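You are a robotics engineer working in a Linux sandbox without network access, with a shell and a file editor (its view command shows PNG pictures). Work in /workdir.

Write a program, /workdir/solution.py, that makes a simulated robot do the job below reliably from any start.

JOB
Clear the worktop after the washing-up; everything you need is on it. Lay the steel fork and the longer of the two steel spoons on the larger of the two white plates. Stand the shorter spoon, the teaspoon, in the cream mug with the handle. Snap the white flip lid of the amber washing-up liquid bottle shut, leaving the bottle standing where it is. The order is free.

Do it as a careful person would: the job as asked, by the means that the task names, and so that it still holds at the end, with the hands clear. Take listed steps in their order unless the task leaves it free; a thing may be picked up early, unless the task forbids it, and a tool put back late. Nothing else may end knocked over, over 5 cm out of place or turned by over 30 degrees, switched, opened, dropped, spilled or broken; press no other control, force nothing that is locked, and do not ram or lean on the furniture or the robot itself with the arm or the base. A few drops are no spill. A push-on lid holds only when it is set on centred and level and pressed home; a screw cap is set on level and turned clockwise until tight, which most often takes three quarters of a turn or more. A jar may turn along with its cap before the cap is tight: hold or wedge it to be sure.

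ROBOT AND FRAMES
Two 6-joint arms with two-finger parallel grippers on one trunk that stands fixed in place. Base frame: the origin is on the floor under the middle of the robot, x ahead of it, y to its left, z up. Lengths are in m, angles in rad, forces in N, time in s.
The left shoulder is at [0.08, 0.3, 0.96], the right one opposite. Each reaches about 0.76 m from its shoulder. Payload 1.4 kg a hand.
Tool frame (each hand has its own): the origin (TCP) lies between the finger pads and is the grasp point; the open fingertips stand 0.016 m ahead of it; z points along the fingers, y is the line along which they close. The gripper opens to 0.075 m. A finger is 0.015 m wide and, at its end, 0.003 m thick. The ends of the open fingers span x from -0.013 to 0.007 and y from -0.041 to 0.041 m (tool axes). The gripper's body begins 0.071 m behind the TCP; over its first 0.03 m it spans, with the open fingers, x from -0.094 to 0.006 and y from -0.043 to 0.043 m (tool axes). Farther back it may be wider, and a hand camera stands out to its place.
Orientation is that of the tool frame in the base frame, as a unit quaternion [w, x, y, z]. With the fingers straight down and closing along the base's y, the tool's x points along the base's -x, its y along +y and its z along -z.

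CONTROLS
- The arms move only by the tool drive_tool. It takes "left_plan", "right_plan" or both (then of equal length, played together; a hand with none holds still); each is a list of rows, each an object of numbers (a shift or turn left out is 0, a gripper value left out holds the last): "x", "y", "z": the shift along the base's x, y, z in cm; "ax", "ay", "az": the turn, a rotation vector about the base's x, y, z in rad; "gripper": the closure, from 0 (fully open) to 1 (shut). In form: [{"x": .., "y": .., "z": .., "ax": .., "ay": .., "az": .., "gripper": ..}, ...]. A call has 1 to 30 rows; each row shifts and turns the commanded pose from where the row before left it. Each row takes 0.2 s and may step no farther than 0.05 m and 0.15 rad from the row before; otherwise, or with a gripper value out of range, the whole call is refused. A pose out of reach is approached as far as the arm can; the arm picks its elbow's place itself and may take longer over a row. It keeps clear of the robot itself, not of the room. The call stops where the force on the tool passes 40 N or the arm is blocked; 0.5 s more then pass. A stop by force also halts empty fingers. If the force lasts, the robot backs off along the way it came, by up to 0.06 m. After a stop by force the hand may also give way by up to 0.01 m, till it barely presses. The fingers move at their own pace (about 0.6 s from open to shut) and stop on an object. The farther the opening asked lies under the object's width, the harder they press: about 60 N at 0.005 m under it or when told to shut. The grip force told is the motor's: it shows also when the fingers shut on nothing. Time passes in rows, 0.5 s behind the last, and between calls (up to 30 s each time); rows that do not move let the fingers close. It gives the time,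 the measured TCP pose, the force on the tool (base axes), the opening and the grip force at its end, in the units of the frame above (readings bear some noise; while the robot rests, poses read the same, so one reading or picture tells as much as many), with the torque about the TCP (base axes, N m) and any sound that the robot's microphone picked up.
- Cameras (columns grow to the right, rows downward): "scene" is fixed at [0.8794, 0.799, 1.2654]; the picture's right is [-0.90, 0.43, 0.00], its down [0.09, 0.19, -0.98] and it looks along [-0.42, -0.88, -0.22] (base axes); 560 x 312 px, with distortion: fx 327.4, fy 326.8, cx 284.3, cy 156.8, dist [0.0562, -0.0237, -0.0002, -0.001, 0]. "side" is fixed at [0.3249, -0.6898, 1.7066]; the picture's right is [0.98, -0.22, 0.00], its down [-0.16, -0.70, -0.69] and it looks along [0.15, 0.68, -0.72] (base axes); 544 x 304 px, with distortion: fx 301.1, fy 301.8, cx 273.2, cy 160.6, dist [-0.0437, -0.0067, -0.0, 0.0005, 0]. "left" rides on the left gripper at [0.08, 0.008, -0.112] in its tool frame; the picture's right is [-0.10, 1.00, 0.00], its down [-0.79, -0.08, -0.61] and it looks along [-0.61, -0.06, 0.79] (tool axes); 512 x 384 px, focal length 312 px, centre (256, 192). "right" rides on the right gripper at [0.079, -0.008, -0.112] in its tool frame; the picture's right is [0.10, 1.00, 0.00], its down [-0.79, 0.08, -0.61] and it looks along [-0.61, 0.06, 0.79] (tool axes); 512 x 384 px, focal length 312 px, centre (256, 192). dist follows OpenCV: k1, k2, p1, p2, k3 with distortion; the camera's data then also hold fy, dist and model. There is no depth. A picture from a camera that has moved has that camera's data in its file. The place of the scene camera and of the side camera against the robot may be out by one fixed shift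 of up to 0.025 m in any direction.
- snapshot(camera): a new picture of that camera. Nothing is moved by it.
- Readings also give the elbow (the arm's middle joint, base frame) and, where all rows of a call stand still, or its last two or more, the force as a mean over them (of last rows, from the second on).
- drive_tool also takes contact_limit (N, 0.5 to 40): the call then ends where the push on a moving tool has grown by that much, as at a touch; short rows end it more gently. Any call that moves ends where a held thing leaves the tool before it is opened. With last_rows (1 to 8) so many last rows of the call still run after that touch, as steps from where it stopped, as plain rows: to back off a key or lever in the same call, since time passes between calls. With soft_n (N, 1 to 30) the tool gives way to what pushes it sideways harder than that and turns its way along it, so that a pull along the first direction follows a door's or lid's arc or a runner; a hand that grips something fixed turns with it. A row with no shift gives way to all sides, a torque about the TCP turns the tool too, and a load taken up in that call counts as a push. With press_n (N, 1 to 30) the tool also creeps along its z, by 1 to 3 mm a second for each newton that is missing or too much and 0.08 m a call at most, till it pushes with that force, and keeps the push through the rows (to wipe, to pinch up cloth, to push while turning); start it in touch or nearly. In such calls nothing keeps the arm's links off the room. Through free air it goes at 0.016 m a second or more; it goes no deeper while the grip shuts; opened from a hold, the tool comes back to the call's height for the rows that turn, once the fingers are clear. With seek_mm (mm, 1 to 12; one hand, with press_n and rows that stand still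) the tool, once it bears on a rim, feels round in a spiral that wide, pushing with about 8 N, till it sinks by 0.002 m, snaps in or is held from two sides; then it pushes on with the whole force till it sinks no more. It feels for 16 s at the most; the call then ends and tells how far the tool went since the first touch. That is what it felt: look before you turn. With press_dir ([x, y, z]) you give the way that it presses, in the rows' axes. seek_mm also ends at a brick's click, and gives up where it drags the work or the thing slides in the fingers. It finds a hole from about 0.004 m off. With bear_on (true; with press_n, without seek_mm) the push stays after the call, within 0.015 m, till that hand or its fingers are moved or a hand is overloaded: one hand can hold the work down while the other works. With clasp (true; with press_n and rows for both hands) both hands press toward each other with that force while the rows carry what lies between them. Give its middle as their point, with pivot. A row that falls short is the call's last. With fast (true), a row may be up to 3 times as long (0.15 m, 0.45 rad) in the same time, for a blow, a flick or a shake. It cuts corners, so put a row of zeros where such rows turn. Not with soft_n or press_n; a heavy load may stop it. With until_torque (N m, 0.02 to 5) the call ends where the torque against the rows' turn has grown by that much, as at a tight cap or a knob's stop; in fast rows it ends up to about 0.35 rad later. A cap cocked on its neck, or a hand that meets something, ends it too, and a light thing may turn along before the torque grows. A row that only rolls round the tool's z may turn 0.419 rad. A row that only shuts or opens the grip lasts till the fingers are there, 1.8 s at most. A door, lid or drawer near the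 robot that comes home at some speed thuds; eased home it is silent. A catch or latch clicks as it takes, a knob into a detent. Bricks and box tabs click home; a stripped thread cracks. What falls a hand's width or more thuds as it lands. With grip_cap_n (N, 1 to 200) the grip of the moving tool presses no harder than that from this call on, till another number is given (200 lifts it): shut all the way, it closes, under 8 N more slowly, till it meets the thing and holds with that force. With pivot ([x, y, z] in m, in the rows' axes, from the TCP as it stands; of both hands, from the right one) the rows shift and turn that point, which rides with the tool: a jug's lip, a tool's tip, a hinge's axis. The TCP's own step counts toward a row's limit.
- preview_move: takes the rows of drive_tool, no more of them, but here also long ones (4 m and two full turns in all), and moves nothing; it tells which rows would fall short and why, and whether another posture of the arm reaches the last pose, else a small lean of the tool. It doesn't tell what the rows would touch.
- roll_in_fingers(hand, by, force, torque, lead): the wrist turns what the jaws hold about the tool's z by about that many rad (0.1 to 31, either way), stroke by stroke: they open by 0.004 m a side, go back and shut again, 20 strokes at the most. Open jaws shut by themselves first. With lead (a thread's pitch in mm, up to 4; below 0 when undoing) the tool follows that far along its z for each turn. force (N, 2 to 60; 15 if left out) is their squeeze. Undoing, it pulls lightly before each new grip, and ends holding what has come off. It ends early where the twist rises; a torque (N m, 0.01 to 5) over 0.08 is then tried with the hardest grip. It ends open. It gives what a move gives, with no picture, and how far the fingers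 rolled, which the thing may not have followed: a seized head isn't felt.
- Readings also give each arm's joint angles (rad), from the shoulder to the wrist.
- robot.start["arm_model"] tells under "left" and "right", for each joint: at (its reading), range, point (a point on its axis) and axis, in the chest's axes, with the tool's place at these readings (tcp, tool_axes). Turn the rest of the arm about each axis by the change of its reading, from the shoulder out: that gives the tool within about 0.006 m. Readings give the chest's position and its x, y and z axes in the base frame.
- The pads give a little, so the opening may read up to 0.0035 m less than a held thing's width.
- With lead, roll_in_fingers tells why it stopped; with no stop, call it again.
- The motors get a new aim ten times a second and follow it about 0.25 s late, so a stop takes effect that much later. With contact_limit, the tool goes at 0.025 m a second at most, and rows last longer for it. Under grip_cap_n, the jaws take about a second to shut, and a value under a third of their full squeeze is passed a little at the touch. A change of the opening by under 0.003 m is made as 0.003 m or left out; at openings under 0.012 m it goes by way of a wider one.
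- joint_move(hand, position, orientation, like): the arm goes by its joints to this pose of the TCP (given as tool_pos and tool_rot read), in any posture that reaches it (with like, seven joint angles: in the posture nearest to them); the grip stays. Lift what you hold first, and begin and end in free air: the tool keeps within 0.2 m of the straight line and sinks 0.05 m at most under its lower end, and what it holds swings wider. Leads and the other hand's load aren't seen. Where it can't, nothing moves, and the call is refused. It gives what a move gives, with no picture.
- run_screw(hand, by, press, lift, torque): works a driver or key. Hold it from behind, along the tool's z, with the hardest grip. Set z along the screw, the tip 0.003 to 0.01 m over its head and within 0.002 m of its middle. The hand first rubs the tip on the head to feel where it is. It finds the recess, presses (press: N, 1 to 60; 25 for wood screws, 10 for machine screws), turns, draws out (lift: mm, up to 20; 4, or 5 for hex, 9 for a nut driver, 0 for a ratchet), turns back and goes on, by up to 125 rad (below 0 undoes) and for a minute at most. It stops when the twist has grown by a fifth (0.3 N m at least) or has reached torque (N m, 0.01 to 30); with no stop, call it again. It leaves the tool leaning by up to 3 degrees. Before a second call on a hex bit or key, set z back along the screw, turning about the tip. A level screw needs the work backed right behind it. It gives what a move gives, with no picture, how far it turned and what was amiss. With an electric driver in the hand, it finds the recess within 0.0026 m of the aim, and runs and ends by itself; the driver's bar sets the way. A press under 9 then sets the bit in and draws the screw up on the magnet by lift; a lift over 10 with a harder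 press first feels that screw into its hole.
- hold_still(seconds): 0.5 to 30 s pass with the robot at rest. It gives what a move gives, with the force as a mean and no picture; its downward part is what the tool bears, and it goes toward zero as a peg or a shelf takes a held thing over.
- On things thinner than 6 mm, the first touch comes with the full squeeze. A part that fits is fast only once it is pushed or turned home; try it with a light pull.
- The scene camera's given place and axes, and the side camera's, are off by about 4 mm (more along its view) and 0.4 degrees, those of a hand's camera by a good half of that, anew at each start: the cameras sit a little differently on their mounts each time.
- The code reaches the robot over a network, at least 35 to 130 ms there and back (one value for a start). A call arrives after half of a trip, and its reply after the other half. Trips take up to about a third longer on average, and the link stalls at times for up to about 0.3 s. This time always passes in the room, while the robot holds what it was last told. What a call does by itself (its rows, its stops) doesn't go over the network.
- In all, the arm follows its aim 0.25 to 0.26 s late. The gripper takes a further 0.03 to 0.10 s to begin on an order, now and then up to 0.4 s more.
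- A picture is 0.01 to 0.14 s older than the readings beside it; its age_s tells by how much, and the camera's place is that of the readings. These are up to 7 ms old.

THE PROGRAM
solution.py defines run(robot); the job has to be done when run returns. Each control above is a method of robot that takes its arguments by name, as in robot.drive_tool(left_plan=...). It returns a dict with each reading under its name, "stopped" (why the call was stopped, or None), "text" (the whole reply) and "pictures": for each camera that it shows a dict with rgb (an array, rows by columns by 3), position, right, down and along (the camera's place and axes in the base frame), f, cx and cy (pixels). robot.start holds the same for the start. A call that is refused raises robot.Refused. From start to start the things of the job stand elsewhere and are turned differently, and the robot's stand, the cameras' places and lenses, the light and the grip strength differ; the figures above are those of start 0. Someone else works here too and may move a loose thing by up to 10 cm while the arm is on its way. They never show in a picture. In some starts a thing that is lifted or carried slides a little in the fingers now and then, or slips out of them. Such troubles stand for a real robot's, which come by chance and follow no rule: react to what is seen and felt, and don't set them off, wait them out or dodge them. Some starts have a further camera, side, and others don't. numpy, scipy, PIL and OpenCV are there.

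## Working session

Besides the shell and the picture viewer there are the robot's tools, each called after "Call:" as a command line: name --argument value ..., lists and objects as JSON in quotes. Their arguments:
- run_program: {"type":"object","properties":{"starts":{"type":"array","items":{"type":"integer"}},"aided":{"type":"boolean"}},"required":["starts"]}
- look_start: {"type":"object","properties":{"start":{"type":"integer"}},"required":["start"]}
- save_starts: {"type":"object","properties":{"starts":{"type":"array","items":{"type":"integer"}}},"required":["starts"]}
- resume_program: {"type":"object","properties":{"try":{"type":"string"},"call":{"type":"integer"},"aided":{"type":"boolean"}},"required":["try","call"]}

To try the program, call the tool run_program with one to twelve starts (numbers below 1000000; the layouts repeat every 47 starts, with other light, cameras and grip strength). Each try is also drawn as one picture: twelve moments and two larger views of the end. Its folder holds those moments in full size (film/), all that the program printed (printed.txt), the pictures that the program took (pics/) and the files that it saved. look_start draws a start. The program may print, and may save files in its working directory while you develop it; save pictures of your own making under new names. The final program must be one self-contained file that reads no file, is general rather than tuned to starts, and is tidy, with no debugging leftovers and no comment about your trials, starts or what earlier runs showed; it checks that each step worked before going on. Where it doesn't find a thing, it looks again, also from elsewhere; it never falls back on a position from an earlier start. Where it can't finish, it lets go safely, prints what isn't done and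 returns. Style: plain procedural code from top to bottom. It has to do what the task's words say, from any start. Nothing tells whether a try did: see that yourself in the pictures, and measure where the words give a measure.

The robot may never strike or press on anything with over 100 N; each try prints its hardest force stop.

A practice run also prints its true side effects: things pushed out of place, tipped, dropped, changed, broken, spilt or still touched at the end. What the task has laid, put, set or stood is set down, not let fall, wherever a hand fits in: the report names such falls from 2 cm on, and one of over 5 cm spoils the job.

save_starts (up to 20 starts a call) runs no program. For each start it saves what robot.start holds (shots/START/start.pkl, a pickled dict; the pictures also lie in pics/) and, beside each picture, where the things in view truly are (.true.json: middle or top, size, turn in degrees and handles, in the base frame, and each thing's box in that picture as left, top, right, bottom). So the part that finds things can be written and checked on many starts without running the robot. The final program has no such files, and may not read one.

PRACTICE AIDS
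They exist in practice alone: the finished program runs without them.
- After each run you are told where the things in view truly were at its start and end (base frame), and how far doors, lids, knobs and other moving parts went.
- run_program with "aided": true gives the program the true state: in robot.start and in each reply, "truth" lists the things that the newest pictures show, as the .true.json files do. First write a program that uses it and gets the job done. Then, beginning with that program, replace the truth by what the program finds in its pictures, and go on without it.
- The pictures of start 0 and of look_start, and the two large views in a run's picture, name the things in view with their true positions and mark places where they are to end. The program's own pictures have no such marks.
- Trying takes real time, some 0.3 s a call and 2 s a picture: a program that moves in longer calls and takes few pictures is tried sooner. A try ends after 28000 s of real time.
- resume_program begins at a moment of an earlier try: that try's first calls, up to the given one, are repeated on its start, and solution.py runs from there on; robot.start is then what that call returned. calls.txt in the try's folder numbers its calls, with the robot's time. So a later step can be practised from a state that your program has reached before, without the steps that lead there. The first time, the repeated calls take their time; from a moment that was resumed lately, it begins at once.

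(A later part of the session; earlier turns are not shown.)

```bash
cd /workdir && cat src/p7_handling.py src/x_head.py
```

```text
# ---------------------------------------------------------------- planning grasps and goals

# Places along each piece where it may be pinched, the best first.
GRIP_AT = {"fork": [-0.014, -0.034, 0.004, -0.06, 0.042, 0.078],
           "spoon": [-0.01, -0.032, 0.008, 0.022, -0.056, 0.061],
           "teaspoon": [-0.014, -0.021, -0.028, 0.008, -0.045, 0.045]}
HOVERS, CARRY = (0.075, 0.055, 0.04), 0.045


def grasps(name):
    """Tool frames, in a piece's frame, that pinch it across with the fingertips on the worktop,
    and how awkward each is."""
    along, flip, tilt, bank = combinations(GRIP_AT[name], [0, np.pi], np.radians(np.arange(-30, 41, 10)),
                                           np.radians([-22, -15, -9, -4, 0, 4, 9, 15, 22]))
    axes, profile = tool_axes(flip, tilt, bank), PROFILES[name]
    half, height = (np.interp(along, profile[:, 0], column) for column in profile.T[1:])
    pinches = np.column_stack([along, 0 * along, height])
    tips = pinches - (height - half * np.abs(bank))[:, None] * axes[..., 2] / axes[:, 2:, 2]
    awkward = (1.5 * tilt**2 + 30 * bank**2 + 25 * np.abs(along - along[0]) + (0.005 / height) ** 2
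               + 2 * (half > 0.01))
    return frame(tips - axes @ FINGERTIP, axes), awkward


def opening(name, grasp):
    """How far the fingers open round a piece at a grasp."""
    return 0.018 + 2 * np.interp(grasp[0, 3], *PROFILES[name].T[:2])


def lying(job, name):
    """The frame that a piece would have face up where it lies."""
    return piece_frame(resting(job, name, job["things"][name]["pose"][None] * [1, 1, 1, 0, 0, 0])[0])


def crowding(job, name, frames, skip):
    """How near a piece comes to other things in each frame; infinite where too near."""
    profile = PROFILES[name]
    gaps = (post_gaps(job, carried(frames, profile * [1, 0, 0]), skip) - profile[:, 1]).min(-1)
    return np.where(gaps > 0.002, 0.008 / (gaps + 1e-9), np.inf)


def plate_goals(job, name):
    """Frames of a piece over the plate and lying on it beside its middle, and their costs."""
    facing, aside = combinations(np.radians(np.arange(0, 360, 15)), [-0.046, -0.034, -0.022, 0.022, 0.034, 0.046])
    middles = job["things"]["plate"]["pose"][:2] + aside[:, None] * level(facing + np.pi / 2)[:, :2]
    poses = resting(job, name, flat_poses(middles, facing))
    ends = piece_frame(poses)
    costs = 40 * np.abs(aside) + crowding(job, name, ends, (name, "plate"))
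    return raised(piece_frame(flat_poses(middles, facing)), CARRY), ends, costs


def mug_goals(job, name):
    """Frames of a piece hanging over the mug and standing in it, and their costs."""
    facing, lean, gap = combinations(np.radians(np.arange(90, 271, 10)), np.radians([0, 8, 15, 22]), [0.003, 0.009])
    axes = turn(facing[:, None] * UP) @ turn((np.pi / 2 - lean)[:, None] * [0, 1.0, 0])
    foot = np.r_[job["things"]["mug"]["pose"][:2], TOP] - axes @ (PROFILES[name][-1] * [1, 0, 0.7])
    inside = 0.045 * np.tan(lean)[:, None] * level(facing) + (MUG_FLOOR + gap[:, None]) * UP
    return frame(foot + (MUG_RIM + 0.018) * UP, axes), frame(foot + inside, axes), 6 * (lean - 0.15) ** 2 + 60 * gap


def hover_costs(job, hand, tools):
    """The cost of hovering with open fingers at each of the distances from the tool frames."""
    return np.array([0.3 * strain(job, hand, backed(tools, distance), FULL_WIDTH) + 25 * (HOVERS[0] - distance)
                     for distance in HOVERS])


def taking_costs(job, hand, name, tools, width):
    """The cost of taking a piece at each of the tool frames, with the fingers so far apart."""
    skip = (name, "plate") if carried(tools, FINGERTIP[None])[..., 2].min() > TOP + 0.005 else (name,)
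    return (strain(job, hand, tools, width, skip) + hover_costs(job, hand, tools).min(0)
            + 0.3 * strain(job, hand, raised(tools, CARRY), 0, skip))


def goal_costs(job, hand, name, grasp, goals, start):
    """The cost of bringing a piece, held by a grasp, from a tool frame to each of its goals."""
    overs, ends, costs = goals
    way = joints_for(job, hand, overs @ grasp)[0] - joints_for(job, hand, start)[0]
    return (costs + 0.2 * norm(way) + 0.5 * strain(job, hand, overs @ grasp, 0, (name,))
            + strain(job, hand, ends @ grasp, opening(name, grasp), (name,)))


def plans(job, name, goals):
    """Pairs of hand and grasp that can take a piece, and the cost of each for every goal."""
    (choices, awkward), pairs, costs = grasps(name), [None], [goals[2] + np.inf]
    piece = lying(job, name)
    for hand in HANDS:
        taking = awkward + np.concatenate([taking_costs(job, hand, name, piece @ some, opening(name, some.mean(0)))
                                           for some in np.split(choices, len(GRIP_AT[name]))])
        for k in np.argsort(taking)[:min(90, np.isfinite(taking).sum())]:
            pairs.append((hand, choices[k]))
            costs.append(taking[k] + goal_costs(job, hand, name, choices[k], goals, piece @ choices[k]))
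    return pairs, np.array(costs)


def worktop_goals(job, name, near):
    """Frames of a piece over and on free parts of the worktop near a place, and their costs."""
    x, y, facing = combinations(np.arange(-0.15, 0.13, 0.03), np.arange(-0.2, 0.21, 0.05), np.arange(0, 360, 15))
    ends = piece_frame(flat_poses(near[:2] + np.column_stack([x, y]), np.radians(facing)))
    costs = 4 * np.hypot(x, y) + 2 * crowding(job, name, ends, (name,))
    costs[~on_worktop(job, carried(ends, surround(name, 0.01)), 0.015).all(-1)] = np.inf
    keep = np.argsort(costs)[:min(600, np.isfinite(costs).sum() + 1)]
    return raised(ends[keep], CARRY), ends[keep], costs[keep]


def onward_costs(job, name, frames, goals):
    """The least cost of taking a piece from each frame and bringing it to one of the goals, at once
    or by way of another of the frames."""
    (choices, awkward), costs = grasps(name), []
    choices, awkward = choices[awkward < 3], awkward[awkward < 3]
    for hand in HANDS:
        placing = awkward + [goal_costs(job, hand, name, grasp, goals, goals[0] @ grasp).min() for grasp in choices]
        costs += [placing[k] + taking_costs(job, hand, name, frames @ choices[k], opening(name, choices[k]))
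                  for k in np.argsort(placing)[:24]]
    apart = 2 * norm(frames[:, None, :3, 0] - frames[:, :3, 0]) + 20 * norm(frames[:, None, :3, 3] - frames[:, :3, 3])
    return (np.min(costs, axis=0) + 2 * apart + 4 * (apart > 0)).min(-1)


def goals_of(job, name):
    return mug_goals(job, name) if name == "teaspoon" else plate_goals(job, name)


def room_costs(job, name, ends):
    """How costly it is to lay the piece that is still to come opposite each of the frames."""
    other = "fork" if name == "spoon" else "spoon"
    if name == "teaspoon" or other not in job["things"] or on_plate(job, other):
        return 0
    goals, middle = plate_goals(job, other), job["things"]["plate"]["pose"][:2]
    sides = heading(ends[:, None, :2, 3] - middle) - heading(goals[1][:, :2, 3] - middle)
    return np.where(np.cos(sides) < -0.95, plans(job, other, goals)[1].min(0), 9).min(-1)


def choose_move(job, name):
    """A hand and grasp for a piece, or None, and its goals: those of the job or, where these are
    hard to reach, places on the worktop from which they are easier."""
    overs, ends, costs = goals = goals_of(job, name)
    direct = overs, ends, costs + room_costs(job, name, ends)
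    pairs, totals = plans(job, name, direct)
    least = totals.min() - direct[2].min()
    if not least < 6:
        overs, ends, costs = worktop_goals(job, name, job["things"][name]["pose"])
        halfway = overs, ends, costs + onward_costs(job, name, ends, goals)
        others, sums = plans(job, name, halfway)
        if not least < sums.min():
            return others[sums.min(-1).argmin()], halfway, None
    return pairs[totals.min(-1).argmin()], direct, "mug" if name == "teaspoon" else "plate"


# ---------------------------------------------------------------- handling the cutlery

def holding(job, hand):
    """Tell whether the shut fingers have something between them."""
    return set_width(job, hand, 0) > 0.0006


def withdraw(job, hand, tool, width):
    """Open the fingers to a width and draw them back from a tool frame."""
    set_width(job, hand, width)
    move_to(job, hand, backed(tool, HOVERS[hover_costs(job, hand, tool[None]).argmin()]))


def pick_up(job, hand, name, grasp):
    """Pinch a piece and lift it; tell whether it is in the hand."""
    tool = lying(job, name) @ grasp
    hover = HOVERS[hover_costs(job, hand, tool[None]).argmin()]
    set_width(job, hand, 0)
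    if not travel(job, hand, backed(tool, hover)):
        return False
    st(job, hand, "hover", backed(tool, hover))  #DBG
    set_width(job, hand, FULL_WIDTH)
    if not confirm(job, name, look(job, hand), 0):
        return False
    tool = lying(job, name) @ grasp
    set_width(job, hand, opening(name, grasp))
    if (move_to(job, hand, backed(tool, 0.02)) and settle(job, hand, backed(tool, 0.02))
            and confirm(job, name, look(job, hand), 0)):
        st(job, hand, "near", backed(tool, 0.02))  #DBG
        shift(job, hand, 0.026 * tool[:3, 2])
        st(job, hand, "down", tool)  #DBG
        if holding(job, hand) and move_to(job, hand, raised(tool, CARRY), 0.01) and holding(job, hand):
            st(job, hand, "lifted", raised(tool, CARRY)); inhand(job, hand, name, grasp)  #DBG
            return True
    st(job, hand, "MISSED", tool)  #DBG
    withdraw(job, hand, tool, opening(name, grasp))
    return False


def deliver(job, hand, name, grasp, goals, target):
    """Carry the piece in the hand to the best of its goals and set it down there. The plate or mug
    that is the target is looked at on the way. Return the frame at which the piece was let go."""
    load = name, np.linalg.inv(grasp)
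    for attempt in range(5):
        costs = goal_costs(job, hand, name, grasp, goals, tool_now(job, hand))
        over, end = goals[0][costs.argmin()] @ grasp, goals[1][costs.argmin()] @ grasp
        there = np.isfinite(costs.min()) and travel(job, hand, over, load) and settle(job, hand, over)
        st(job, hand, "over", over); inhand(job, hand, name, grasp)  #DBG
        if there and (not target or confirm(job, target, look(job, hand), 0)) and holding(job, hand):
            low = raised(end, 0.006)
            there = move_to(job, hand, low, 0.01) and settle(job, hand, low)
            st(job, hand, "low", low); inhand(job, hand, name, grasp)  #DBG
            if there and (not target or confirm(job, target, look(job, hand), 0)):
                shift(job, hand, -0.006 * UP)
                st(job, hand, "end", end)  #DBG
                withdraw(job, hand, end, opening(name, grasp))
                return end @ load[1]
            move_to(job, hand, over, 0.01)
        if not holding(job, hand):
            break
        if target and attempt < 3 and check_place(job, hand, target, load):
            goals = goals_of(job, name)
        else:
            goals, target = worktop_goals(job, name, parts(tool_now(job, hand))[0]), None
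    return tool_now(job, hand) @ load[1]


def on_plate(job, name):
    """Tell whether a piece is known to lie on the plate with its whole length."""
    return name in job["things"] and ground(job, laid_at(surround(name, 0), job["things"][name]["pose"])).all()


def stands_in_mug(job, hand, place):
    """Look whether a spoon that was let go at a place stands in the mug."""
    mug, views = job["things"].get("mug"), []
    if not mug or norm(place[:2] - mug["pose"][:2]) > 0.07:
        return False
    for count in range(5):
        views.append(look_at(job, hand, landmarks("mug", mug["pose"]) + 0.02 * UP, views))
        if count >= 2:
            mug["pose"] = find_solid(views, "mug", mug["pose"], 0.12)[0]
            top, score = find_leaning_handle(views, mug["pose"])
            print("in mug", round(float(score), 2), top, len(job["views"])); tr(job, "teaspoon")  #DBG
            if score > 0.22:
                mug["handle"] = np.vstack([mug["handle"], top + 0.015 * UP])
                return True
    return False


def put_away(job, name):
    """Bring a piece of cutlery to its place, again if need be; tell whether it was seen there."""
    home = "mug" if name == "teaspoon" else "plate"
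    for _ in range(8):
        if not (job["things"].keys() >= {name, home} or survey(job, {name, home})):
            return False
        if home == "plate" and on_plate(job, name):
            return True
        choice, goals, target = choose_move(job, name)
        place = job["things"][name]["pose"]
        if not choice:
            print("== NO PLAN", name)  #DBG
            find_again(job, nearer_hand(job, place), name, place)
            return False
        hand, grasp = choice
        print("==", name, hand, gdesc(grasp), target)  #DBG
        make_way(job, hand)
        if target == "mug" and not check_place(job, hand, "mug"):
            continue
        if pick_up(job, hand, name, grasp):
            del job["things"][name]
            place = parts(deliver(job, hand, name, grasp, goals, target))[0]
            set_width(job, hand, 0)
            if home == "mug" and stands_in_mug(job, hand, place):
                return True
        set_width(job, hand, 0)
        find_again(job, hand, name, place)
    return home == "plate" and on_plate(job, name)

import os as _os
try: _s=int(_os.getcwd().split('start')[-1])
except Exception: _s=0
GRIP_AT.update({11:dict(fork=[.042],spoon=[.061]),12:dict(fork=[.078],spoon=[-.056]),13:dict(fork=[-.06],spoon=[.061]),14:dict(fork=[.042],spoon=[-.056])}.get(_s,{}))
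```

```bash
cd /workdir && cat src/p5_ways.py src/p6_things.py src/dbg.py
```

```text
# ---------------------------------------------------------------- keeping clear of things

# Balls that cover the hand: x, y and z in the tool's frame, and the radius.
FINGER_BALLS = np.array([[0.001, 0.001, 0.01, 0.005], [-0.003, 0.0, -0.002, 0.009],
                         [-0.01, 0.001, -0.02, 0.016], [-0.008, 0.008, -0.046, 0.02],
                         [-0.04, 0.004, -0.046, 0.02], [-0.074, 0.002, -0.048, 0.018]])
HAND_BALLS = np.array([[x, y, -0.078, 0.022] for x in (-0.012, -0.044, -0.076) for y in (-0.03, 0.03)]
                      + [[-0.044, 0, -0.125, 0.034], [-0.044, 0, -0.166, 0.04],
                         [0.085, 0, -0.118, 0.025], [0.04, 0, -0.115, 0.014]])
LINK_RADIUS = 0.044
# Upright posts and tubes that cover each thing: x and y in its own frame, height of the top,
# outer and inner radius.
POSTS = {"plate": [[0, 0, PLATE_RIM, PLATE_RADIUS, 0.09]], "mug": [[0, 0, MUG_RIM, MUG_RADIUS, 0.034]],
         "bottle": [[0, 0, 0.17, 0.04, 0], [0, 0, 0.235, 0.022, 0]],
         "spray": [[-0.036, 0, 0.135, 0.022, 0], [-0.016, 0, 0.16, 0.028, 0], [0, 0, 0.175, 0.03, 0],
                   [0.016, 0, 0.16, 0.028, 0], [0.036, 0, 0.135, 0.022, 0], [-0.053, 0, 0.27, 0.015, 0],
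                   [-0.028, 0, 0.27, 0.017, 0], [0, 0, 0.27, 0.023, 0], [0.029, 0, 0.262, 0.015, 0]],
         **{name: [[x, 0, z + 0.001, y, 0] for x, y, z in outline(profile)[::2, 1]]
            for name, profile in PROFILES.items()}}


def piece_frame(poses):
    """Frames of pieces at poses without roll."""
    x, y, facing, lift, slope = np.moveaxis(poses[..., :5], -1, 0)
    axes = turn(facing[..., None] * UP) @ turn(slope[..., None] * [0, -1.0, 0])
    return frame(np.stack([x, y, TOP + lift], -1), axes)


def post_gaps(job, points, skip):
    """Distance of each point from the nearest of all known things but some."""
    gaps = np.full(points.shape[:-1], 1.0)
    for name, thing in job["things"].items():
        own = np.array(POSTS[name])
        near = norm(points[..., :2] - thing["pose"][:2]) < 0.25
        near &= (points[..., 2] < TOP + own[:, 2].max() + 0.12) & (name not in skip)
        handle = [[*place, 0.018, 0] for place in thing.get("handle", [])]
        posts = np.array([*np.column_stack([laid_at(own[:, :3], thing["pose"]), own[:, 3:]]), *handle])
        away = points[near][:, None] - posts[:, :3]
        out = norm(away[..., :2])
        aside = out - np.clip(out, posts[:, 4], posts[:, 3])
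        gaps[near] = np.minimum(gaps[near], np.hypot(aside, np.maximum(away[..., 2], 0)).min(-1))
    return gaps


def clearance(job, hand, joints, width, skip=(), load=None):
    """Least gap that an arm leaves to the worktop and to things; its load, a piece's name and frame
    in the hand, needs half as much. To work on the skipped things, the fingertips may come down."""
    fingers = (FINGER_BALLS + [0, width / 2, 0, 0])[:, None] * [[1, 1, 1, 1], [1, -1, 1, 1]]
    balls = np.vstack([fingers.reshape(-1, 4), HAND_BALLS])
    tools, points = true_tool(job, hand, joints), forward(job["arms"][hand], joints)[2]
    links = np.concatenate([np.linspace(points[..., 2, :], points[..., 3, :], 5, axis=-2),
                            points[..., 4:5, :]], -2)
    centres = np.concatenate([carried(tools, balls[:, :3]), links], -2)
    radii = np.r_[balls[:, 3], [LINK_RADIUS] * 6]
    gaps = [post_gaps(job, centres, skip) - radii, (centres[..., 2] - TOP - radii)[..., 6 * bool(skip):]]
    if load:
        profile = PROFILES[load[0]]
        spine = carried(tools @ load[1], profile * [1, 0, 1])
        gaps.append(2 * (np.minimum(post_gaps(job, spine, skip), spine[..., 2] - TOP) - 0.6 * profile[:, 1]))
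    return np.concatenate(gaps, -1).min(-1)


def strain(job, hand, tools, *body):
    """How near each tool frame is to the arm's limits and to things; infinite where too near."""
    joints, slack = joints_for(job, hand, tools)
    costs, within = np.full(slack.shape, np.inf), slack > 0.04
    if within.any():
        gaps = in_batches(lambda some: clearance(job, hand, some, *body), joints[within])
        costs[within] = np.where(gaps > 0.004, 0.03 / slack[within] + 0.012 / (gaps + 1e-9), np.inf)
    return costs


def station(job, hand, swing, reach, height, tilt, twist=0.0):
    """Tool frames by swing away from the robot's middle, reach, height over the worktop, tilt and
    twist of the fingers, the angles in degrees."""
    swing, reach, height, tilt, twist = np.broadcast_arrays(swing, reach, height, tilt, twist)
    ahead = SIDE[hand] * np.radians(swing)
    place = reach[..., None] * level(ahead) + (TOP + height[..., None]) * UP
    twisted = turn(-SIDE[hand] * np.radians(twist)[..., None] * UP)
    return frame(job["arms"][hand]["points"][0] * [1, 1, 0] + place,
                 tool_axes(ahead, np.radians(tilt)) @ twisted)


def travel(job, hand, tool, load=None):
    """Go to a tool frame through free air, by a detour if need be; tell whether it got there."""
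    first, last = job["arms"][hand]["aim"], joints_for(job, hand, tool)[0]
    swing, reach, height = combinations(np.arange(-55, 40, 15), [0.2, 0.3, 0.42], [0.12, 0.2, 0.28])
    detours = np.column_stack(combinations([0, -0.14, -0.07, 0.07], [0, -0.08, 0.08],
                                           [0, 0.015, 0.03, 0.06, 0.12]))
    vias, slack = joints_for(job, hand, np.concatenate([
        frame(detours) @ true_tool(job, hand, 0.5 * (first + last)),
        station(job, hand, swing, reach, height, 280 * height - 18)]))
    vias[:, 5] = 0.5 * (first[5] + last[5])
    vias = np.vstack([0.5 * (first + last), vias[slack > 0.04]])
    paths = np.concatenate([np.linspace(first, vias, 12, axis=1), np.linspace(vias, last, 12, axis=1)], 1)
    gaps = clearance(job, hand, paths, job["now"][hand + "_width"], (), load)
    costs = norm(np.diff(paths, axis=1)).sum(-1) + (np.maximum(0.035 - gaps, 0) ** 2).sum(-1) / 0.025**2
    costs[gaps.min(-1) < min(0.005, gaps[0, 0] - 0.002)] = np.inf
    return np.isfinite(costs.min()) and follow(job, hand, paths[costs.argmin()], 0.02 if load else 0.03)


def park(job, hand):
    """Take a hand out of the way, clear of the worktop."""
    rest = station(job, hand, 35, 0.2, 0.15, 20)
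    if norm(parts(tool_now(job, hand) - rest)[0]) > 0.03:
        travel(job, hand, rest)


def make_way(job, hand):
    park(job, "right" if hand == "left" else "left")


def look_at(job, hand, points, others=(), load=None, from_above=5):
    """Take a picture that shows the points well, from another place than the other views."""
    arm = job["arms"][hand]
    bearing = SIDE[hand] * np.degrees(heading(points.mean(0) - arm["points"][0]))
    swing, reach, height, tilt = combinations(
        np.clip(bearing + np.arange(-24, 25, 8), -50, 35), np.arange(0.2, 0.58, 0.06),
        np.arange(0.1, 0.33, 0.035), np.arange(0, 85, 8))
    tools = station(job, hand, swing, reach, height, tilt)
    mounted = dict(job["views"][0], place=arm["camera"], axes=arm["camera_axes"])
    width = job["now"][hand + "_width"]
    free = cv2.blur(free_of_fingers(arm, mounted, width), (31, 31), borderType=cv2.BORDER_CONSTANT)
    shown = sample(free, project(mounted, carried(np.linalg.inv(tools), points))).mean(-1) / 255
    eyes = carried(tools, arm["camera"][None])[:, 0]
    sight = eyes - points.mean(0)
    costs = 6 * (1 - shown) + 3 * np.maximum(norm(sight), 0.22) - from_above * sight[:, 2] / norm(sight)
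    for view in others:
        costs += 1.5 * np.exp(-(norm(eyes - view["place"]) / 0.08) ** 2)
    costs += strain(job, hand, tools, width, (), load)
    travel(job, hand, tools[costs.argmin()], load)
    return look(job, hand)


# ---------------------------------------------------------------- knowing where things are

# Stations from which each hand looks the worktop over.
SURVEY = np.array([(22, 0.22, 0.165, 16, 0), (-6, 0.22, 0.165, 16, 0), (-34, 0.25, 0.175, 18, 0),
                   (-36, 0.29, 0.22, 33, 25), (-10, 0.25, 0.22, 33, 0), (18, 0.26, 0.22, 33, -20)])
SURVEY_SHIFTS = np.array([(0, 0, 0, 0, 0), (12, 0.04, 0, 4, 0), (-10, 0.06, 0.01, 5, 0)])
ANYWHERE = np.zeros(2), 2.0
SOLIDS = ("plate", "mug", "bottle", "spray")


def note(job, name, views, near, reach):
    """Search the views for a thing near a place, note its pose and tell whether it was found."""
    if name in PROFILES:
        pose, score = find_piece(job, views, name, near, reach)
    elif name == "spray":
        pose, score = find_spray(views)
    else:
        pose, score = find_solid(views, name, near, reach)
    dbg_note(job, name, pose, score, len(views))  #DBG
    if score < (0.38 if name in PROFILES else 0.22):
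        return False
    job["things"][name] = {"pose": pose, "views": list(views)}
    if name == "mug":
        job["things"][name]["handle"] = find_mug_handle(views, pose)
    return True


def note_pieces(job, views):
    """Find the missing cutlery in the views, the clearest piece first, and look closer at an unclear
    one. A short piece's outline also fits on a longer piece, so it counts a little less."""
    missing = [name for name in job["to do"] if name in PROFILES and name not in job["things"]]
    while missing:
        found = {name: find_piece(job, views, name, *ANYWHERE) for name in missing}
        name = max(missing, key=lambda each: found[each][1] * PROFILES[each][-1, 0] ** 0.5)
        missing.remove(name)
        pose, score = found[name]
        dbg_note(job, name, pose, score, len(views))  #DBG
        if score > 0.55:
            job["things"][name] = {"pose": pose, "views": list(views)}
        elif score > 0.15:
            find_again(job, nearer_hand(job, pose), name, pose)


def survey(job, wanted):
    """Look the whole worktop over with both hands, again from elsewhere while wanted things are missing."""
    first = len(job["views"])
    for change in SURVEY_SHIFTS:
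        for hand in HANDS:
            make_way(job, hand)
            set_width(job, hand, 0)
            for settings in SURVEY + change:
                travel(job, hand, station(job, hand, *settings))
                look(job, hand)
        views = job["views"][first:]
        map_worktop(job, views)
        for name in SOLIDS:
            if name not in job["things"]:
                note(job, name, views, *ANYWHERE)
        note_pieces(job, views)
        if job["things"].keys() >= wanted:
            return True
    return False


def landmarks(name, pose):
    """Points that a view of the whole thing shows."""
    if name in PROFILES:
        return laid_at(outline(PROFILES[name])[::2, 0], pose)
    angle, height, radius = np.transpose(SILHOUETTES[name][2])[:3]
    return laid_at(radius[:, None] * level(np.radians(angle + 180) - pose[2]) + height[:, None] * UP, pose)


def confirm(job, name, view, needed=0.15):
    """Tell whether a new view agrees with a thing's noted place, and if so refine its pose.
    A view that shows less than the needed share of that place does not."""
    thing = job["things"][name]
    views, pose = thing["views"] + [view], thing["pose"]
    if name in PROFILES:
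        pose = refine_piece(job, views, name, pose[None])[0][0]
        score = edge_support([view], laid_at(outline(PROFILES[name]), pose), 1.5).mean()
    else:
        pose = refine_solid(views, name, pose[None], True)[0][0]
        score = silhouette_scores([view], name, pose[None], 0.018 if name == "plate" else 0.005, True)[0]
    seen = sample(view["free"], project(view, landmarks(name, pose))).mean() / 255
    dbg_confirm(job, name, pose, thing["pose"], seen, score)  #DBG
    if seen < 0.15:
        return seen >= needed
    if score > 0.3 * seen:
        thing.update(pose=pose, views=views)
    return score > 0.3 * seen


def find_again(job, hand, name, near, load=None):
    """Search for a thing round a place, with ever more views, and tell whether it was found."""
    job["things"].pop(name, None)
    views, around = [], level(np.linspace(0, 2 * np.pi, 12, endpoint=False))
    for attempt in range(5):
        views.append(look_at(job, hand, np.r_[near[:2], TOP] + (0.09 + 0.02 * attempt) * around, views, load))
        if attempt >= 2 and note(job, name, views, near, 0.22):
            return True
    return False


def check_place(job, hand, name, load=None):
    """Look at a thing afresh, and search for it if it has been moved."""
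    pose = job["things"][name]["pose"]
    view = look_at(job, hand, landmarks(name, pose), load=load)
    return confirm(job, name, view) or find_again(job, hand, name, pose, load)


def nearer_hand(job, place):
    """The hand on a place's side of the worktop, with the other one out of its way."""
    hand = "left" if place[1] > 0 else "right"
    make_way(job, hand)
    return hand

np.set_printoptions(suppress=True,linewidth=200,precision=3)
_TN={'plate':'dinner plate','spray':'spray bottle','bottle':'washing-up liquid'};_LN='flip lid of the washing-up liquid'
def _T(job): return getattr(job.get('robot'),'truth',{})
def _n(job): return len(getattr(job.get('robot'),'log',[0]))-1
def mm(v): return (np.asarray(v)*1000).round().astype(int)
def st(job,hand,tag,tool):
    n=job['now'];t=tool_now(job,hand)
    print(' ',tag,f'c{_n(job)}','tipz',mm(carried(t,FINGERTIP[None])[0,2]-TOP),'err',mm((t-tool)[:3,3]),np.degrees(turn_vector(t[:3,:3]@tool[:3,:3].T)).round(1),'F',np.round(n[hand+'_contact_force']),'w',n[hand+'_width'],n[hand+'_grasp_force'])
def tr(job,name):
    t=_T(job).get(name)
    if t: print('   truth',name,t['centre'],t.get('yaw'),t.get('tilt'),t.get('foot_top_z'))
def inhand(job,hand,name,grasp):
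    if _T(job):
        job['robot'].snapshot(camera='scene')
        t=_T(job).get(name);f=tool_now(job,hand)@np.linalg.inv(grasp)
        print('    inhand',mm(carried(np.linalg.inv(f),np.array([t['centre']]))[0]),t.get('tilt'),np.degrees(np.arccos(f[2,2])).round())
def gdesc(g):
    z=g[:3,2];f=g[0,0]>0;return f"{'B' if f else 'H'} t{np.degrees(np.arcsin(z[0]*(-1 if f else 1))):.0f} b{np.degrees(np.arcsin(g[2,1])):.0f} s{g[0,3]*1000:.0f}"
def dbg_note(job,name,pose,score,n):
    t=_T(job).get(_TN.get(name,name));print('note',name,pose.round(3),round(float(score),2),f'v{len(job["views"])-n}+{n}',*(('truth',t['centre'],t.get('yaw'),t.get('tilt')) if t else ()))
def dbg_confirm(job,name,pose,old,seen,score):
    print('  confirm',name,f'v{len(job["views"])-1}',mm(pose-old)[:3],'seen',round(float(seen),2),'score',round(float(score/(seen+1e-6)),2))
def dbg_lid(job,hand,tag,cap):
    if _T(job): job['robot'].snapshot(camera='scene')
    t=_T(job).get(_LN);tl=tool_now(job,hand);a=true_tool(job,hand,job['arms'][hand]['aim'])
    print('  ',tag,f'c{_n(job)}','pad',mm(carried(tl,PAD[None])[0]-cap),'aim',mm(carried(a,PAD[None])[0]-cap),'pitch',np.degrees(np.arcsin(-tl[2,2])).round(1),'F',np.round(job['now'][hand+'_contact_force']),*((t['now'],mm(t['pivot'])) if t else ()))
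def dbg_lidtruth(job):
    t=_T(job).get(_LN)
    if t: d=np.cross(UP,t['axis']);print('   truth lid',np.degrees(heading(d)).round()%360,t['now'],'cap err',mm(job['things']['bottle']['pose'][:2]-(t['pivot']+.016*d/norm(d))[:2]))
```

```bash
cd /workdir && grep -n "" runs/014_start13/dbg.txt | sed -n '/== fork/,/== spoon/p' | head -60 | cut -c1-170; grep -n "fork" runs/014_start13/dbg.txt | head -2
```

```text
35:== fork left B t30 b-9 s-56 plate
36:  hover c92 tipz 67 err [-2  0  3] [-0.4 -0.  -0. ] F [-3.  1. -1.] w 0.0 39.8
37:  confirm fork v21 [ 3 -1  0] seen 0.5 score 0.62
38:  confirm fork v22 [1 1 0] seen 0.61 score -0.01
39:  MISSED c100 tipz 16 err [ -4 -10  15] [0.1 0.4 0.1] F [-2. -0. -0.] w 0.0281 0.2
40:note fork [ 0.577  0.334 -1.542 -0.     0.     0.028] 0.84 v23+3 truth [0.578, 0.335, 0.911] -88.0 0
41:== fork left H t-20 b9 s-54 plate
42:  hover c111 tipz 56 err [ 0 -4  4] [-0.6 -0.8  0.1] F [-1.  0. -0.] w 0.0 38.2
43:  confirm fork v26 [1 0 0] seen 0.86 score 0.65
44:  confirm fork v27 [0 0 0] seen 0.61 score 0.62
45:  near c119 tipz 21 err [1 0 2] [ 0.1 -0.5  0.2] F [ 1. -1. -1.] w 0.0281 0.2
46:  down c120 tipz 7 err [1 0 6] [ 0.1 -1.2 -0. ] F [ 7. -2.  4.] w 0.0284 0.0
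47:  MISSED c121 tipz 15 err [ 3  3 14] [ 0.7 -2.2  0.2] F [ 2. -1.  2.] w 0.0 37.7
48:note fork [ 0.592  0.336  4.613 -0.     0.     0.028] 0.94 v28+3 truth [0.593, 0.336, 0.911] -96.0 0
49:== fork left H t-20 b9 s-54 plate
50:  hover c132 tipz 56 err [-1 -3  4] [-0.5 -0.6 -0.2] F [-13.   0.  -4.] w 0.0 39.8
51:  confirm fork v31 [  1   0 -10] seen 0.88 score 0.63
52:  confirm fork v32 [0 0 0] seen 0.57 score 0.68
53:  near c139 tipz 20 err [0 0 0] [ 0.  -0.  -0.1] F [-7.  0. -2.] w 0.0284 0.1
54:  down c140 tipz 6 err [2 1 5] [ 0.2 -0.8 -0.2] F [ 3. -2.  5.] w 0.0284 0.4
55:  MISSED c141 tipz 12 err [ 5  1 11] [ 0.5 -2.   0. ] F [0. 0. 3.] w 0.0 36.7
56:note fork [ 0.608  0.334  4.36  -0.     0.     0.028] 0.9 v33+3 truth [0.61, 0.334, 0.911] -111.0 0
57:== fork left B t30 b-15 s-55 plate
58:  hover c152 tipz 70 err [-1 -5  6] [-0.2 -0.5 -0.6] F [ 4. -0.  3.] w 0.0 40.4
59:  confirm fork v36 [ 1  0 -1] seen 0.54 score 0.57
60:  confirm fork v37 [ 0 -1 -1] seen 0.57 score 0.62
61:  near c159 tipz 17 err [ 0  1 -1] [-0.1 -0.   0. ] F [ 4. -1.  2.] w 0.0281 0.1
62:  down c160 tipz 13 err [ 4 -3 11] [-0.4 -1.7 -0.8] F [-4. -2.  3.] w 0.0281 0.1
63:  MISSED c161 tipz 16 err [11 -2 14] [-0.3 -3.3 -0.7] F [-3. -2.  5.] w 0.0 37.8
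64:note fork [ 0.609  0.334  4.349 -0.     0.     0.028] 0.91 v38+3 truth [0.61, 0.334, 0.911] -111.0 0
65:== fork left B t30 b-15 s-55 plate
66:  hover c172 tipz 69 err [-2 -5  4] [-0.1  0.2 -0.7] F [-2. -1. -0.] w 0.0 40.2
67:  confirm fork v41 [0 0 0] seen 0.54 score 0.61
68:  confirm fork v42 [ 0 -1  0] seen 0.57 score 0.66
69:  near c180 tipz 17 err [ 1  0 -1] [0.  0.1 0. ] F [10.  0.  3.] w 0.0284 0.1
70:  down c181 tipz 7 err [-1 -2  5] [ 0.   0.1 -0.5] F [-11.  -3.   1.] w 0.0286 0.4
71:  !!call 183 stopped in row 10 (left hand): the held thing left the tool; the commanded pose is now the measured one None
72:  MISSED c183 tipz 52 err [ 0 -2 51] [ 0.  -0.5 -0.2] F [-1. -0. -1.] w 0.0 35.3
73:note fork [ 0.633  0.317 -1.675 -0.006  0.09   3.202] 0.8 v43+3 truth [0.632, 0.317, 0.902] -97.0 175
74:== fork left H t0 b22 s-58 plate
75:  hover c194 tipz 79 err [ 0 -1  7] [ 0.2 -1.1  0.2] F [-1. -1.  2.] w 0.0 40.4
76:  confirm fork v46 [-1  0  0] seen 1.0 score 0.6
77:  confirm fork v47 [ 0 -1  0] seen 0.71 score 0.58
78:  near c200 tipz 20 err [ 0  1 -1] [-0.  -0.3 -0. ] F [-1.  1.  1.] w 0.0286 0.0
79:  down c201 tipz 7 err [-2  1  5] [ 0.2 -0.1 -0. ] F [-11.  -0.   2.] w 0.0286 0.7
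80:  MISSED c202 tipz 7 err [8 3 5] [ 0.6 -1.6  0. ] F [-0.  1.  4.] w 0.0 39.9
81:note fork [ 0.664  0.316  4.7   -0.006  0.09   3.202] 0.79 v48+3 truth [0.662, 0.317, 0.902] -90.0 175
82:== NO PLAN fork
83:note fork [ 0.664  0.316 -1.58  -0.006  0.09   3.198] 0.82 v51+3 truth [0.662, 0.317, 0.902] -90.0 175
84:== spoon left B t10 b0 s60 plate
5:note fork [ 0.52   0.301 -1.57   0.     0.     0.   ] 0.8 v0+12 truth [0.525, 0.301, 0.911] -90.0 0
35:== fork left B t30 b-9 s-56 plate
```

```bash
cd /workdir && sed -n 1,60p src/p4_cutlery.py
```

```text
# ---------------------------------------------------------------- finding the cutlery

# Place along the piece, half width and height over the worktop, in millimetres, handle first.
SPOON_PROFILE = np.array([
    [-94.5, 3.5, 3], [-88, 6.3, 2.5], [-68, 6, 2], [-40, 5.4, 6], [-15, 4, 10.7], [12, 3, 15],
    [29, 3.7, 15.7], [34, 6, 14.5], [39, 12.5, 13], [47, 17.4, 11.4], [61, 20, 10.8],
    [75, 17.6, 11.3], [87, 12, 12.4], [94.5, 3.5, 13]])
FORK_PROFILE = np.array([
    [-97, 3.5, 3], [-92, 5.8, 2.7], [-72, 5.7, 2.4], [-45, 5, 5.8], [-16, 4, 9], [7, 3, 11.3],
    [16, 3.9, 11.2], [24, 7.5, 10], [35, 11.5, 7.3], [48, 12.5, 3], [60, 12.5, 1.8],
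    [70, 12.3, 4.5], [84, 11.8, 12.8], [97, 11.3, 20.5]])
PROFILES = {"fork": FORK_PROFILE * 0.001, "spoon": SPOON_PROFILE * 0.001,
            "teaspoon": SPOON_PROFILE * 0.00074}


def edges_at(view, pixels, blur):
    """Strength times doubled direction of a picture's edges at some pixels, and whether these are free."""
    if blur not in view["derived"]:
        rows, columns = np.gradient(cv2.GaussianBlur(brightness(view), (0, 0), 0.7))
        free = np.float32(view["free"] == 255)
        grain = cv2.medianBlur(cv2.convertScaleAbs(np.hypot(rows, columns), alpha=4000), 31) / 4000
        scale = free / (columns**2 + rows**2 + np.float32(np.clip(0.006 + 2.5 * grain, 0, 0.05)) ** 2)
        field = np.dstack([(rows**2 - columns**2) * scale, -2 * rows * columns * scale, free])
        view["derived"][blur] = np.int16(10000 * cv2.GaussianBlur(field, (0, 0), blur))
    return np.float32(sample(view["derived"][blur], pixels)) / 10000


def edge_support(views, strokes, blur):
    """How well the pictures show an edge along each stroke, from -1 to 1; 0 where none sees it."""
    total, weight = 0, 0.05
    for view in views:
        ends = project(view, strokes)
        x, y = np.moveaxis(ends[..., 1, :] - ends[..., 0, :], -1, 0)
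        field = edges_at(view, 0.5 * (ends[..., 0, :] + ends[..., 1, :]), blur)
        total += (x * x - y * y) * field[..., 0] + 2 * x * y * field[..., 1]
        weight += (x * x + y * y) * field[..., 2]
    return total / weight


def outline(profile):
    """Short strokes along both sides of a piece of cutlery, those of the handle first."""
    along = np.r_[np.linspace(profile[0, 0], profile[6, 0], 15)[:-1],
                  np.interp(np.linspace(6, 13, 15), np.arange(14), profile[:, 0])]
    side = np.column_stack([np.interp(along, profile[:, 0], column) for column in profile.T])
    sides = np.stack([side, side * [1, -1, 1]], 1)
    return np.stack([sides[:-1], sides[1:]], 2).reshape(-1, 2, 3)


def ground(job, points):
    """How high the plate stands over the worktop under each point."""
    if "plate" not in job["things"]:
        return np.zeros(points.shape[:-1])
    out = norm(points[..., :2] - job["things"]["plate"]["pose"][:2])
    return np.interp(out, [0.07, 0.092, PLATE_RADIUS], [0.006, 0.0185, PLATE_RIM], right=0)


def borne(job, points):
    """Tell whether each point is over the worktop or the plate."""
    return on_worktop(job, points, -0.05) | (ground(job, points) > 0)
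```

```bash
cd /workdir; grep -c "held thing left" runs/*/dbg.txt | grep -v ':0'; grep -A1 -h -E "held thing left" runs/*/dbg.txt | grep -c . ; for f in runs/*/dbg.txt; do awk -v f=$f '/held thing left/{s=1} /^note (fork|spoon|teaspoon)/{ if(s|| $NF>30){print f, s, $0}; s=0}' $f; done | cut -c1-200; echo; grep -c MISSED runs/*/dbg.txt | grep -v ':0'
```

```text
runs/011_start4/dbg.txt:1
runs/012_start10/dbg.txt:1
runs/013_start0/dbg.txt:1
runs/013_start10/dbg.txt:1
runs/014_start13/dbg.txt:2
17
runs/009_start2/dbg.txt 0 note teaspoon [ 0.433 -0.241  3.842  0.     0.   ] 0.45 v83+3 truth [0.437, -0.234, 0.908] -130.0 176
runs/009_start2/dbg.txt 0 note teaspoon [ 0.487 -0.522  2.158  0.     0.   ] 0.09 v97+3 truth [0.507, -0.472, 0.967] 170.0 123
runs/009_start2/dbg.txt 0 note teaspoon [ 0.497 -0.522  2.303  0.     0.   ] 0.14 v97+4 truth [0.507, -0.472, 0.967] 170.0 123
runs/009_start2/dbg.txt 0 note teaspoon [ 0.488 -0.523  2.163  0.     0.   ] 0.16 v97+5 truth [0.507, -0.472, 0.967] 170.0 123
runs/009_start2/dbg.txt 0 note teaspoon [ 0.556  0.016  0.494  0.013 -0.06 ] 0.34 v102+12 truth [0.507, -0.472, 0.967] 170.0 123
runs/009_start2/dbg.txt 0 note teaspoon [ 0.554  0.018  0.685  0.014 -0.03 ] 0.23 v102+24 truth [0.507, -0.472, 0.967] 170.0 123
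runs/009_start2/dbg.txt 0 note teaspoon [ 0.556  0.018  0.622  0.014 -0.075] 0.21 v102+36 truth [0.507, -0.472, 0.967] 170.0 123
runs/009_start4/dbg.txt 0 note teaspoon [ 0.65  -0.568 -1.841  0.     0.   ] 0.08 v70+3 truth [0.619, -0.325, 0.969] 172.0 64
runs/009_start4/dbg.txt 0 note teaspoon [ 0.603 -0.372  2.341  0.     0.   ] 0.11 v70+4 truth [0.619, -0.325, 0.969] 172.0 64
runs/009_start4/dbg.txt 0 note teaspoon [ 0.595 -0.371  2.417  0.     0.   ] 0.06 v70+5 truth [0.619, -0.325, 0.969] 172.0 64
runs/009_start4/dbg.txt 0 note teaspoon [0.545 0.32  4.368 0.    0.   ] 0.7 v75+12 truth [0.619, -0.325, 0.969] 172.0 64
runs/011_start4/dbg.txt 1 note spoon [ 0.535  0.334 -1.583 -0.     0.     0.3  ] 0.84 v31+3 truth [0.534, 0.334, 0.909] -91.0 17
runs/013_start0/dbg.txt 1 note fork [ 0.585  0.281 -1.557 -0.     0.     0.028] 0.85 v27+3 truth [0.587, 0.282, 0.911] -90.0 0
runs/013_start10/dbg.txt 1 note teaspoon [ 0.51  -0.166 -0.769 -0.     0.     0.12 ] 0.81 v43+3 truth [0.508, -0.166, 0.907] -44.0 5
runs/014_start13/dbg.txt 1 note fork [ 0.633  0.317 -1.675 -0.006  0.09   3.202] 0.8 v43+3 truth [0.632, 0.317, 0.902] -97.0 175
runs/014_start13/dbg.txt 0 note fork [ 0.664  0.316  4.7   -0.006  0.09   3.202] 0.79 v48+3 truth [0.662, 0.317, 0.902] -90.0 175
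runs/014_start13/dbg.txt 0 note fork [ 0.664  0.316 -1.58  -0.006  0.09   3.198] 0.82 v51+3 truth [0.662, 0.317, 0.902] -90.0 175
runs/014_start13/dbg.txt 1 note spoon [0.411 0.336 4.112 0.    0.    0.   ] 0.88 v56+3 truth [0.412, 0.336, 0.909] -125.0 0
runs/014_start13/dbg.txt 0 note fork [ 0.664  0.317 -1.572 -0.006  0.09   3.202] 0.82 v75+3 truth [0.662, 0.317, 0.902] -90.0 175
runs/014_start13/dbg.txt 0 note fork [ 0.664  0.317  4.71  -0.006  0.09   3.202] 0.82 v79+3 truth [0.662, 0.317, 0.902] -90.0 175

runs/009_start2/dbg.txt:5
runs/009_start4/dbg.txt:2
runs/011_start23/dbg.txt:2
runs/011_start4/dbg.txt:1
runs/012_start10/dbg.txt:1
runs/013_start1/dbg.txt:1
runs/013_start10/dbg.txt:1
runs/013_start5/dbg.txt:1
runs/013_start7/dbg.txt:1
runs/014_start13/dbg.txt:7
```

```bash
cd /workdir && sed -n 60,197p src/p4_cutlery.py
```

```text
    return on_worktop(job, points, -0.05) | (ground(job, points) > 0)


def resting(job, name, poses):
    """The poses with the lift and slope at which a piece rests there on the worktop or the plate."""
    profile, slopes, poses = PROFILES[name], np.float32(np.arange(-20, 21) * 0.015), poses * [1, 1, 1, 0, 0, 1]
    face = np.pi * np.round(poses[:, 5] / np.pi)
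    poses[:, 5] = np.clip(poses[:, 5], face - 0.32, face + 0.32)
    underside = np.maximum(profile[:, 2] - 0.6 * profile[:, 1], 0)
    hull = laid_at(np.stack([profile, profile * [1, -1, 1], profile * [1, 0, 0] + underside[:, None] * UP]), poses)
    needs = np.float32(ground(job, hull) + TOP - hull[..., 2]).max(1)
    lifts = (needs[:, None] - slopes[:, None] * np.float32(profile[:, 0])).max(-1)
    poses[:, 3], poses[:, 4] = lifts.min(-1), slopes[lifts.argmin(-1)]
    return poses


def piece_scores(job, views, name, poses, blur):
    """How well both the handle and the head of a piece show at each pose."""
    support = edge_support(views, laid_at(outline(PROFILES[name]), resting(job, name, poses)), blur)
    both = support.reshape(len(poses), 2, -1).mean(-1)
    return 0.5 * (both.min(-1) + both.mean(-1))


def surround(name, margin):
    """Points all round a piece of cutlery."""
    side = PROFILES[name] + [0, margin, 0]
    side[[0, -1]] += [[-margin, -margin, 0], [margin, -margin, 0]]
    return np.vstack([side, side * [1, -1, 1]])


def openness(job, views, points):
    """How surely each point lies over the plate's well or the bare worktop."""
    heights = ground(job, points)
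    return np.maximum(colour_share(views, "bare", points), (heights > 0) & (heights < 0.02))


def apartness(job, views, name, poses):
    """How far a piece at each pose is set off from its ground and from other things: 1 if it lies free.
    It counts less along the plate's rim, and more where its head glitters on the blank plate."""
    spines = laid_at(PROFILES[name] * [1, 0, 1], poses)
    around = openness(job, views, laid_at(surround(name, 0.008), poses)).mean(-1)
    apart = np.clip((around - colour_share(views, "bare", spines).mean(-1)) / 0.4, 0, 1)
    lines = np.linspace(spines[:, 0, :2], spines[:, -1, :2], 20, axis=1)
    apart *= borne(job, lines).mean(-1) > 0.3
    heights = ground(job, lines)
    across_well = (heights < 0.0065).mean(-1) > 0.47
    glitter = np.minimum(4 * colour_share(views, "mottled", spines[:, 5:]).mean(-1), 1 + 0.5 * across_well)
    apart *= np.select([(heights > 0.02).mean(-1) > 0.4, heights.all(-1)], [0.6, glitter], 1)
    for other in PROFILES.keys() & job["things"].keys() - {name}:
        taken = np.linspace(*laid_at(PROFILES[other][[0, -1]] * [1, 0, 1], job["things"][other]["pose"]), 60)
        apart *= (KDTree(taken[:, :2]).query(lines)[0] < 0.009).mean(-1) < 0.35
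    return apart


def handle_spots(job, views, near, reach):
    """Places and headings, seen from above, where edges on the ground run one way for a stretch."""
    points = map_points(TOP + 0.006, 0.003)
    points[..., 2] += ground(job, points)
    total, weight = 0, 1.0
    for view in views:
        pixels = project(view, points)
        field = edges_at(view, pixels, 1.5)
        edge = field[..., 0] + 1j * field[..., 1]
        ahead = onto_level(view, pixels + level(np.angle(edge) / 2)[..., :2], points[..., 2:])
        nearness = norm(points - view["place"]) ** -2
        total += nearness * np.abs(edge) * np.exp(2j * heading(ahead - points))
        weight += nearness * field[..., 2]
    fused = ndimage.gaussian_filter(total / weight, 1.5) * (norm(points[..., :2] - near[:2]) < reach)
    fused *= ndimage.uniform_filter(openness(job, views, points) * borne(job, points), 13)
    best = np.argsort(-np.abs(fused), axis=None)[:min(3000, (np.abs(fused) > 0.05).sum() + 1)]
    return points.reshape(-1, 3)[best], np.angle(fused).ravel()[best] / 2


def refine_piece(job, views, name, poses, blurs=(3.0, 1.5, 0.6)):
    """The best poses near the given ones, and their scores."""
    for blur, step in zip(blurs, (0.003, 0.0015, 0.0007)):
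        poses, scores = climb(lambda tried: piece_scores(job, views, name, tried, blur), poses,
                              step * np.array([1, 1, 14, 0, 0, 40]), 6)
    return resting(job, name, poses), scores


def distinct_best(poses, scores, count, spacing):
    """The best of the poses that differ from each other."""
    poses, kept = poses[np.argsort(-scores)], []
    while len(poses) and len(kept) < count:
        kept.append(poses[0].copy())
        turned = np.abs(wrap(poses[:, [2, 5]] - poses[0, [2, 5]])).sum(-1)
        poses = poses[norm(poses[:, :2] - poses[0, :2]) + 0.07 * turned > spacing]
    return np.array(kept)


def running_on(views, name, poses):
    """How clearly edges go on beyond both ends of a piece at each pose, as those of a rim would."""
    beyond = PROFILES[name][-1, 0] + np.linspace([0.01, 0.02], [0.04, 0.05], 4)
    strokes = np.array([[[[end * x, y, 0.004] for x in pair] for pair in beyond for y in (-0.005, 0.005)]
                        for end in (-1, 1)])
    return np.maximum(edge_support(views, laid_at(strokes, poses), 1.5).mean(-1).min(-1) - 0.2, 0)


def find_piece(job, views, name, near, reach):
    """The pose within reach of a place at which a piece's outline fits best, and its score.
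    A piece is a little likelier at the very place, and face up."""
    spots, ways = handle_spots(job, views, near, reach)
    pick, flip, swing, roll = combinations(np.arange(len(spots)), [0, np.pi], [-0.11, 0, 0.11], [0, np.pi])
    facing = ways[pick] + flip + swing
    ahead = PROFILES[name][-1, 0] * np.array([0.4, 0.1, 0.6, -0.1])[pick % 4]
    poses = flat_poses(spots[pick] + ahead[:, None] * level(facing), facing)
    poses[:, 5] = roll
    scores = in_batches(lambda some: piece_scores(job, views, name, some, 2.0)
                        * (0.5 + apartness(job, views, name, some)), poses)
    poses = distinct_best(poses, scores * (0.9 + 0.1 * np.cos(roll)), 240, 0.01)
    poses, scores = climb(lambda tried: piece_scores(job, views, name, tried, 1.0), poses,
                          [0.003, 0.003, 0.04, 0, 0, 0], 3)
    poses = distinct_best(poses, scores * (0.2 + apartness(job, views, name, poses)), 24, 0.015)
    poses, scores = refine_piece(job, views, name, poses, (1.0, 1.0, 0.6))
    scores = (scores - running_on(views, name, poses)) * apartness(job, views, name, poses)
    scores += 0.1 * np.exp(-(norm(poses[:, :2] - near[:2]) / 0.05) ** 2) + 0.03 * (np.cos(poses[:, 5]) - 1)
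    global DBG; DBG = poses, scores  #DBG
    return poses[scores.argmax()], scores.max()


def find_leaning_handle(views, mug):
    """The top of the spoon handle that best fits leaning on the mug's rim from inside, and its score."""
    middle = np.r_[mug[:2], TOP + MUG_RIM]
    lean, skew, out = combinations(np.radians(np.arange(0, 360, 1.5)), np.radians(np.arange(-45, 46, 15)),
                                   [-0.012, 0, 0.012, 0.024])
    rests = middle + 0.034 * level(lean)
    ways = rests - np.r_[mug[:2], TOP + MUG_FLOOR] + out[:, None] * level(lean + skew)
    spines = rests[:, None] + np.linspace(-0.05, 0.025, 13)[:, None] * (ways / norm(ways)[:, None])[:, None]
    widths = np.linspace(0.0023, 0.0045, 13)[:, None] * level(lean[:, None, None] + [[-np.pi / 2], [np.pi / 2]])
    sides = spines[:, None] + widths
    strokes, total, count = np.stack([sides[:, :, :-1], sides[:, :, 1:]], -2), 0, 8
    for view in views:
        through = onto_level(view, project(view, strokes[..., 0, :]), middle[2])
        shown = (strokes[..., 0, 2] > middle[2]) | (norm(through - middle) < 0.035)
        total += (shown * edge_support([view], strokes, 0.6)).sum((1, 2))
        count += shown.sum((1, 2))
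    return spines[np.argmax(total / count), -1], np.max(total / count)
```

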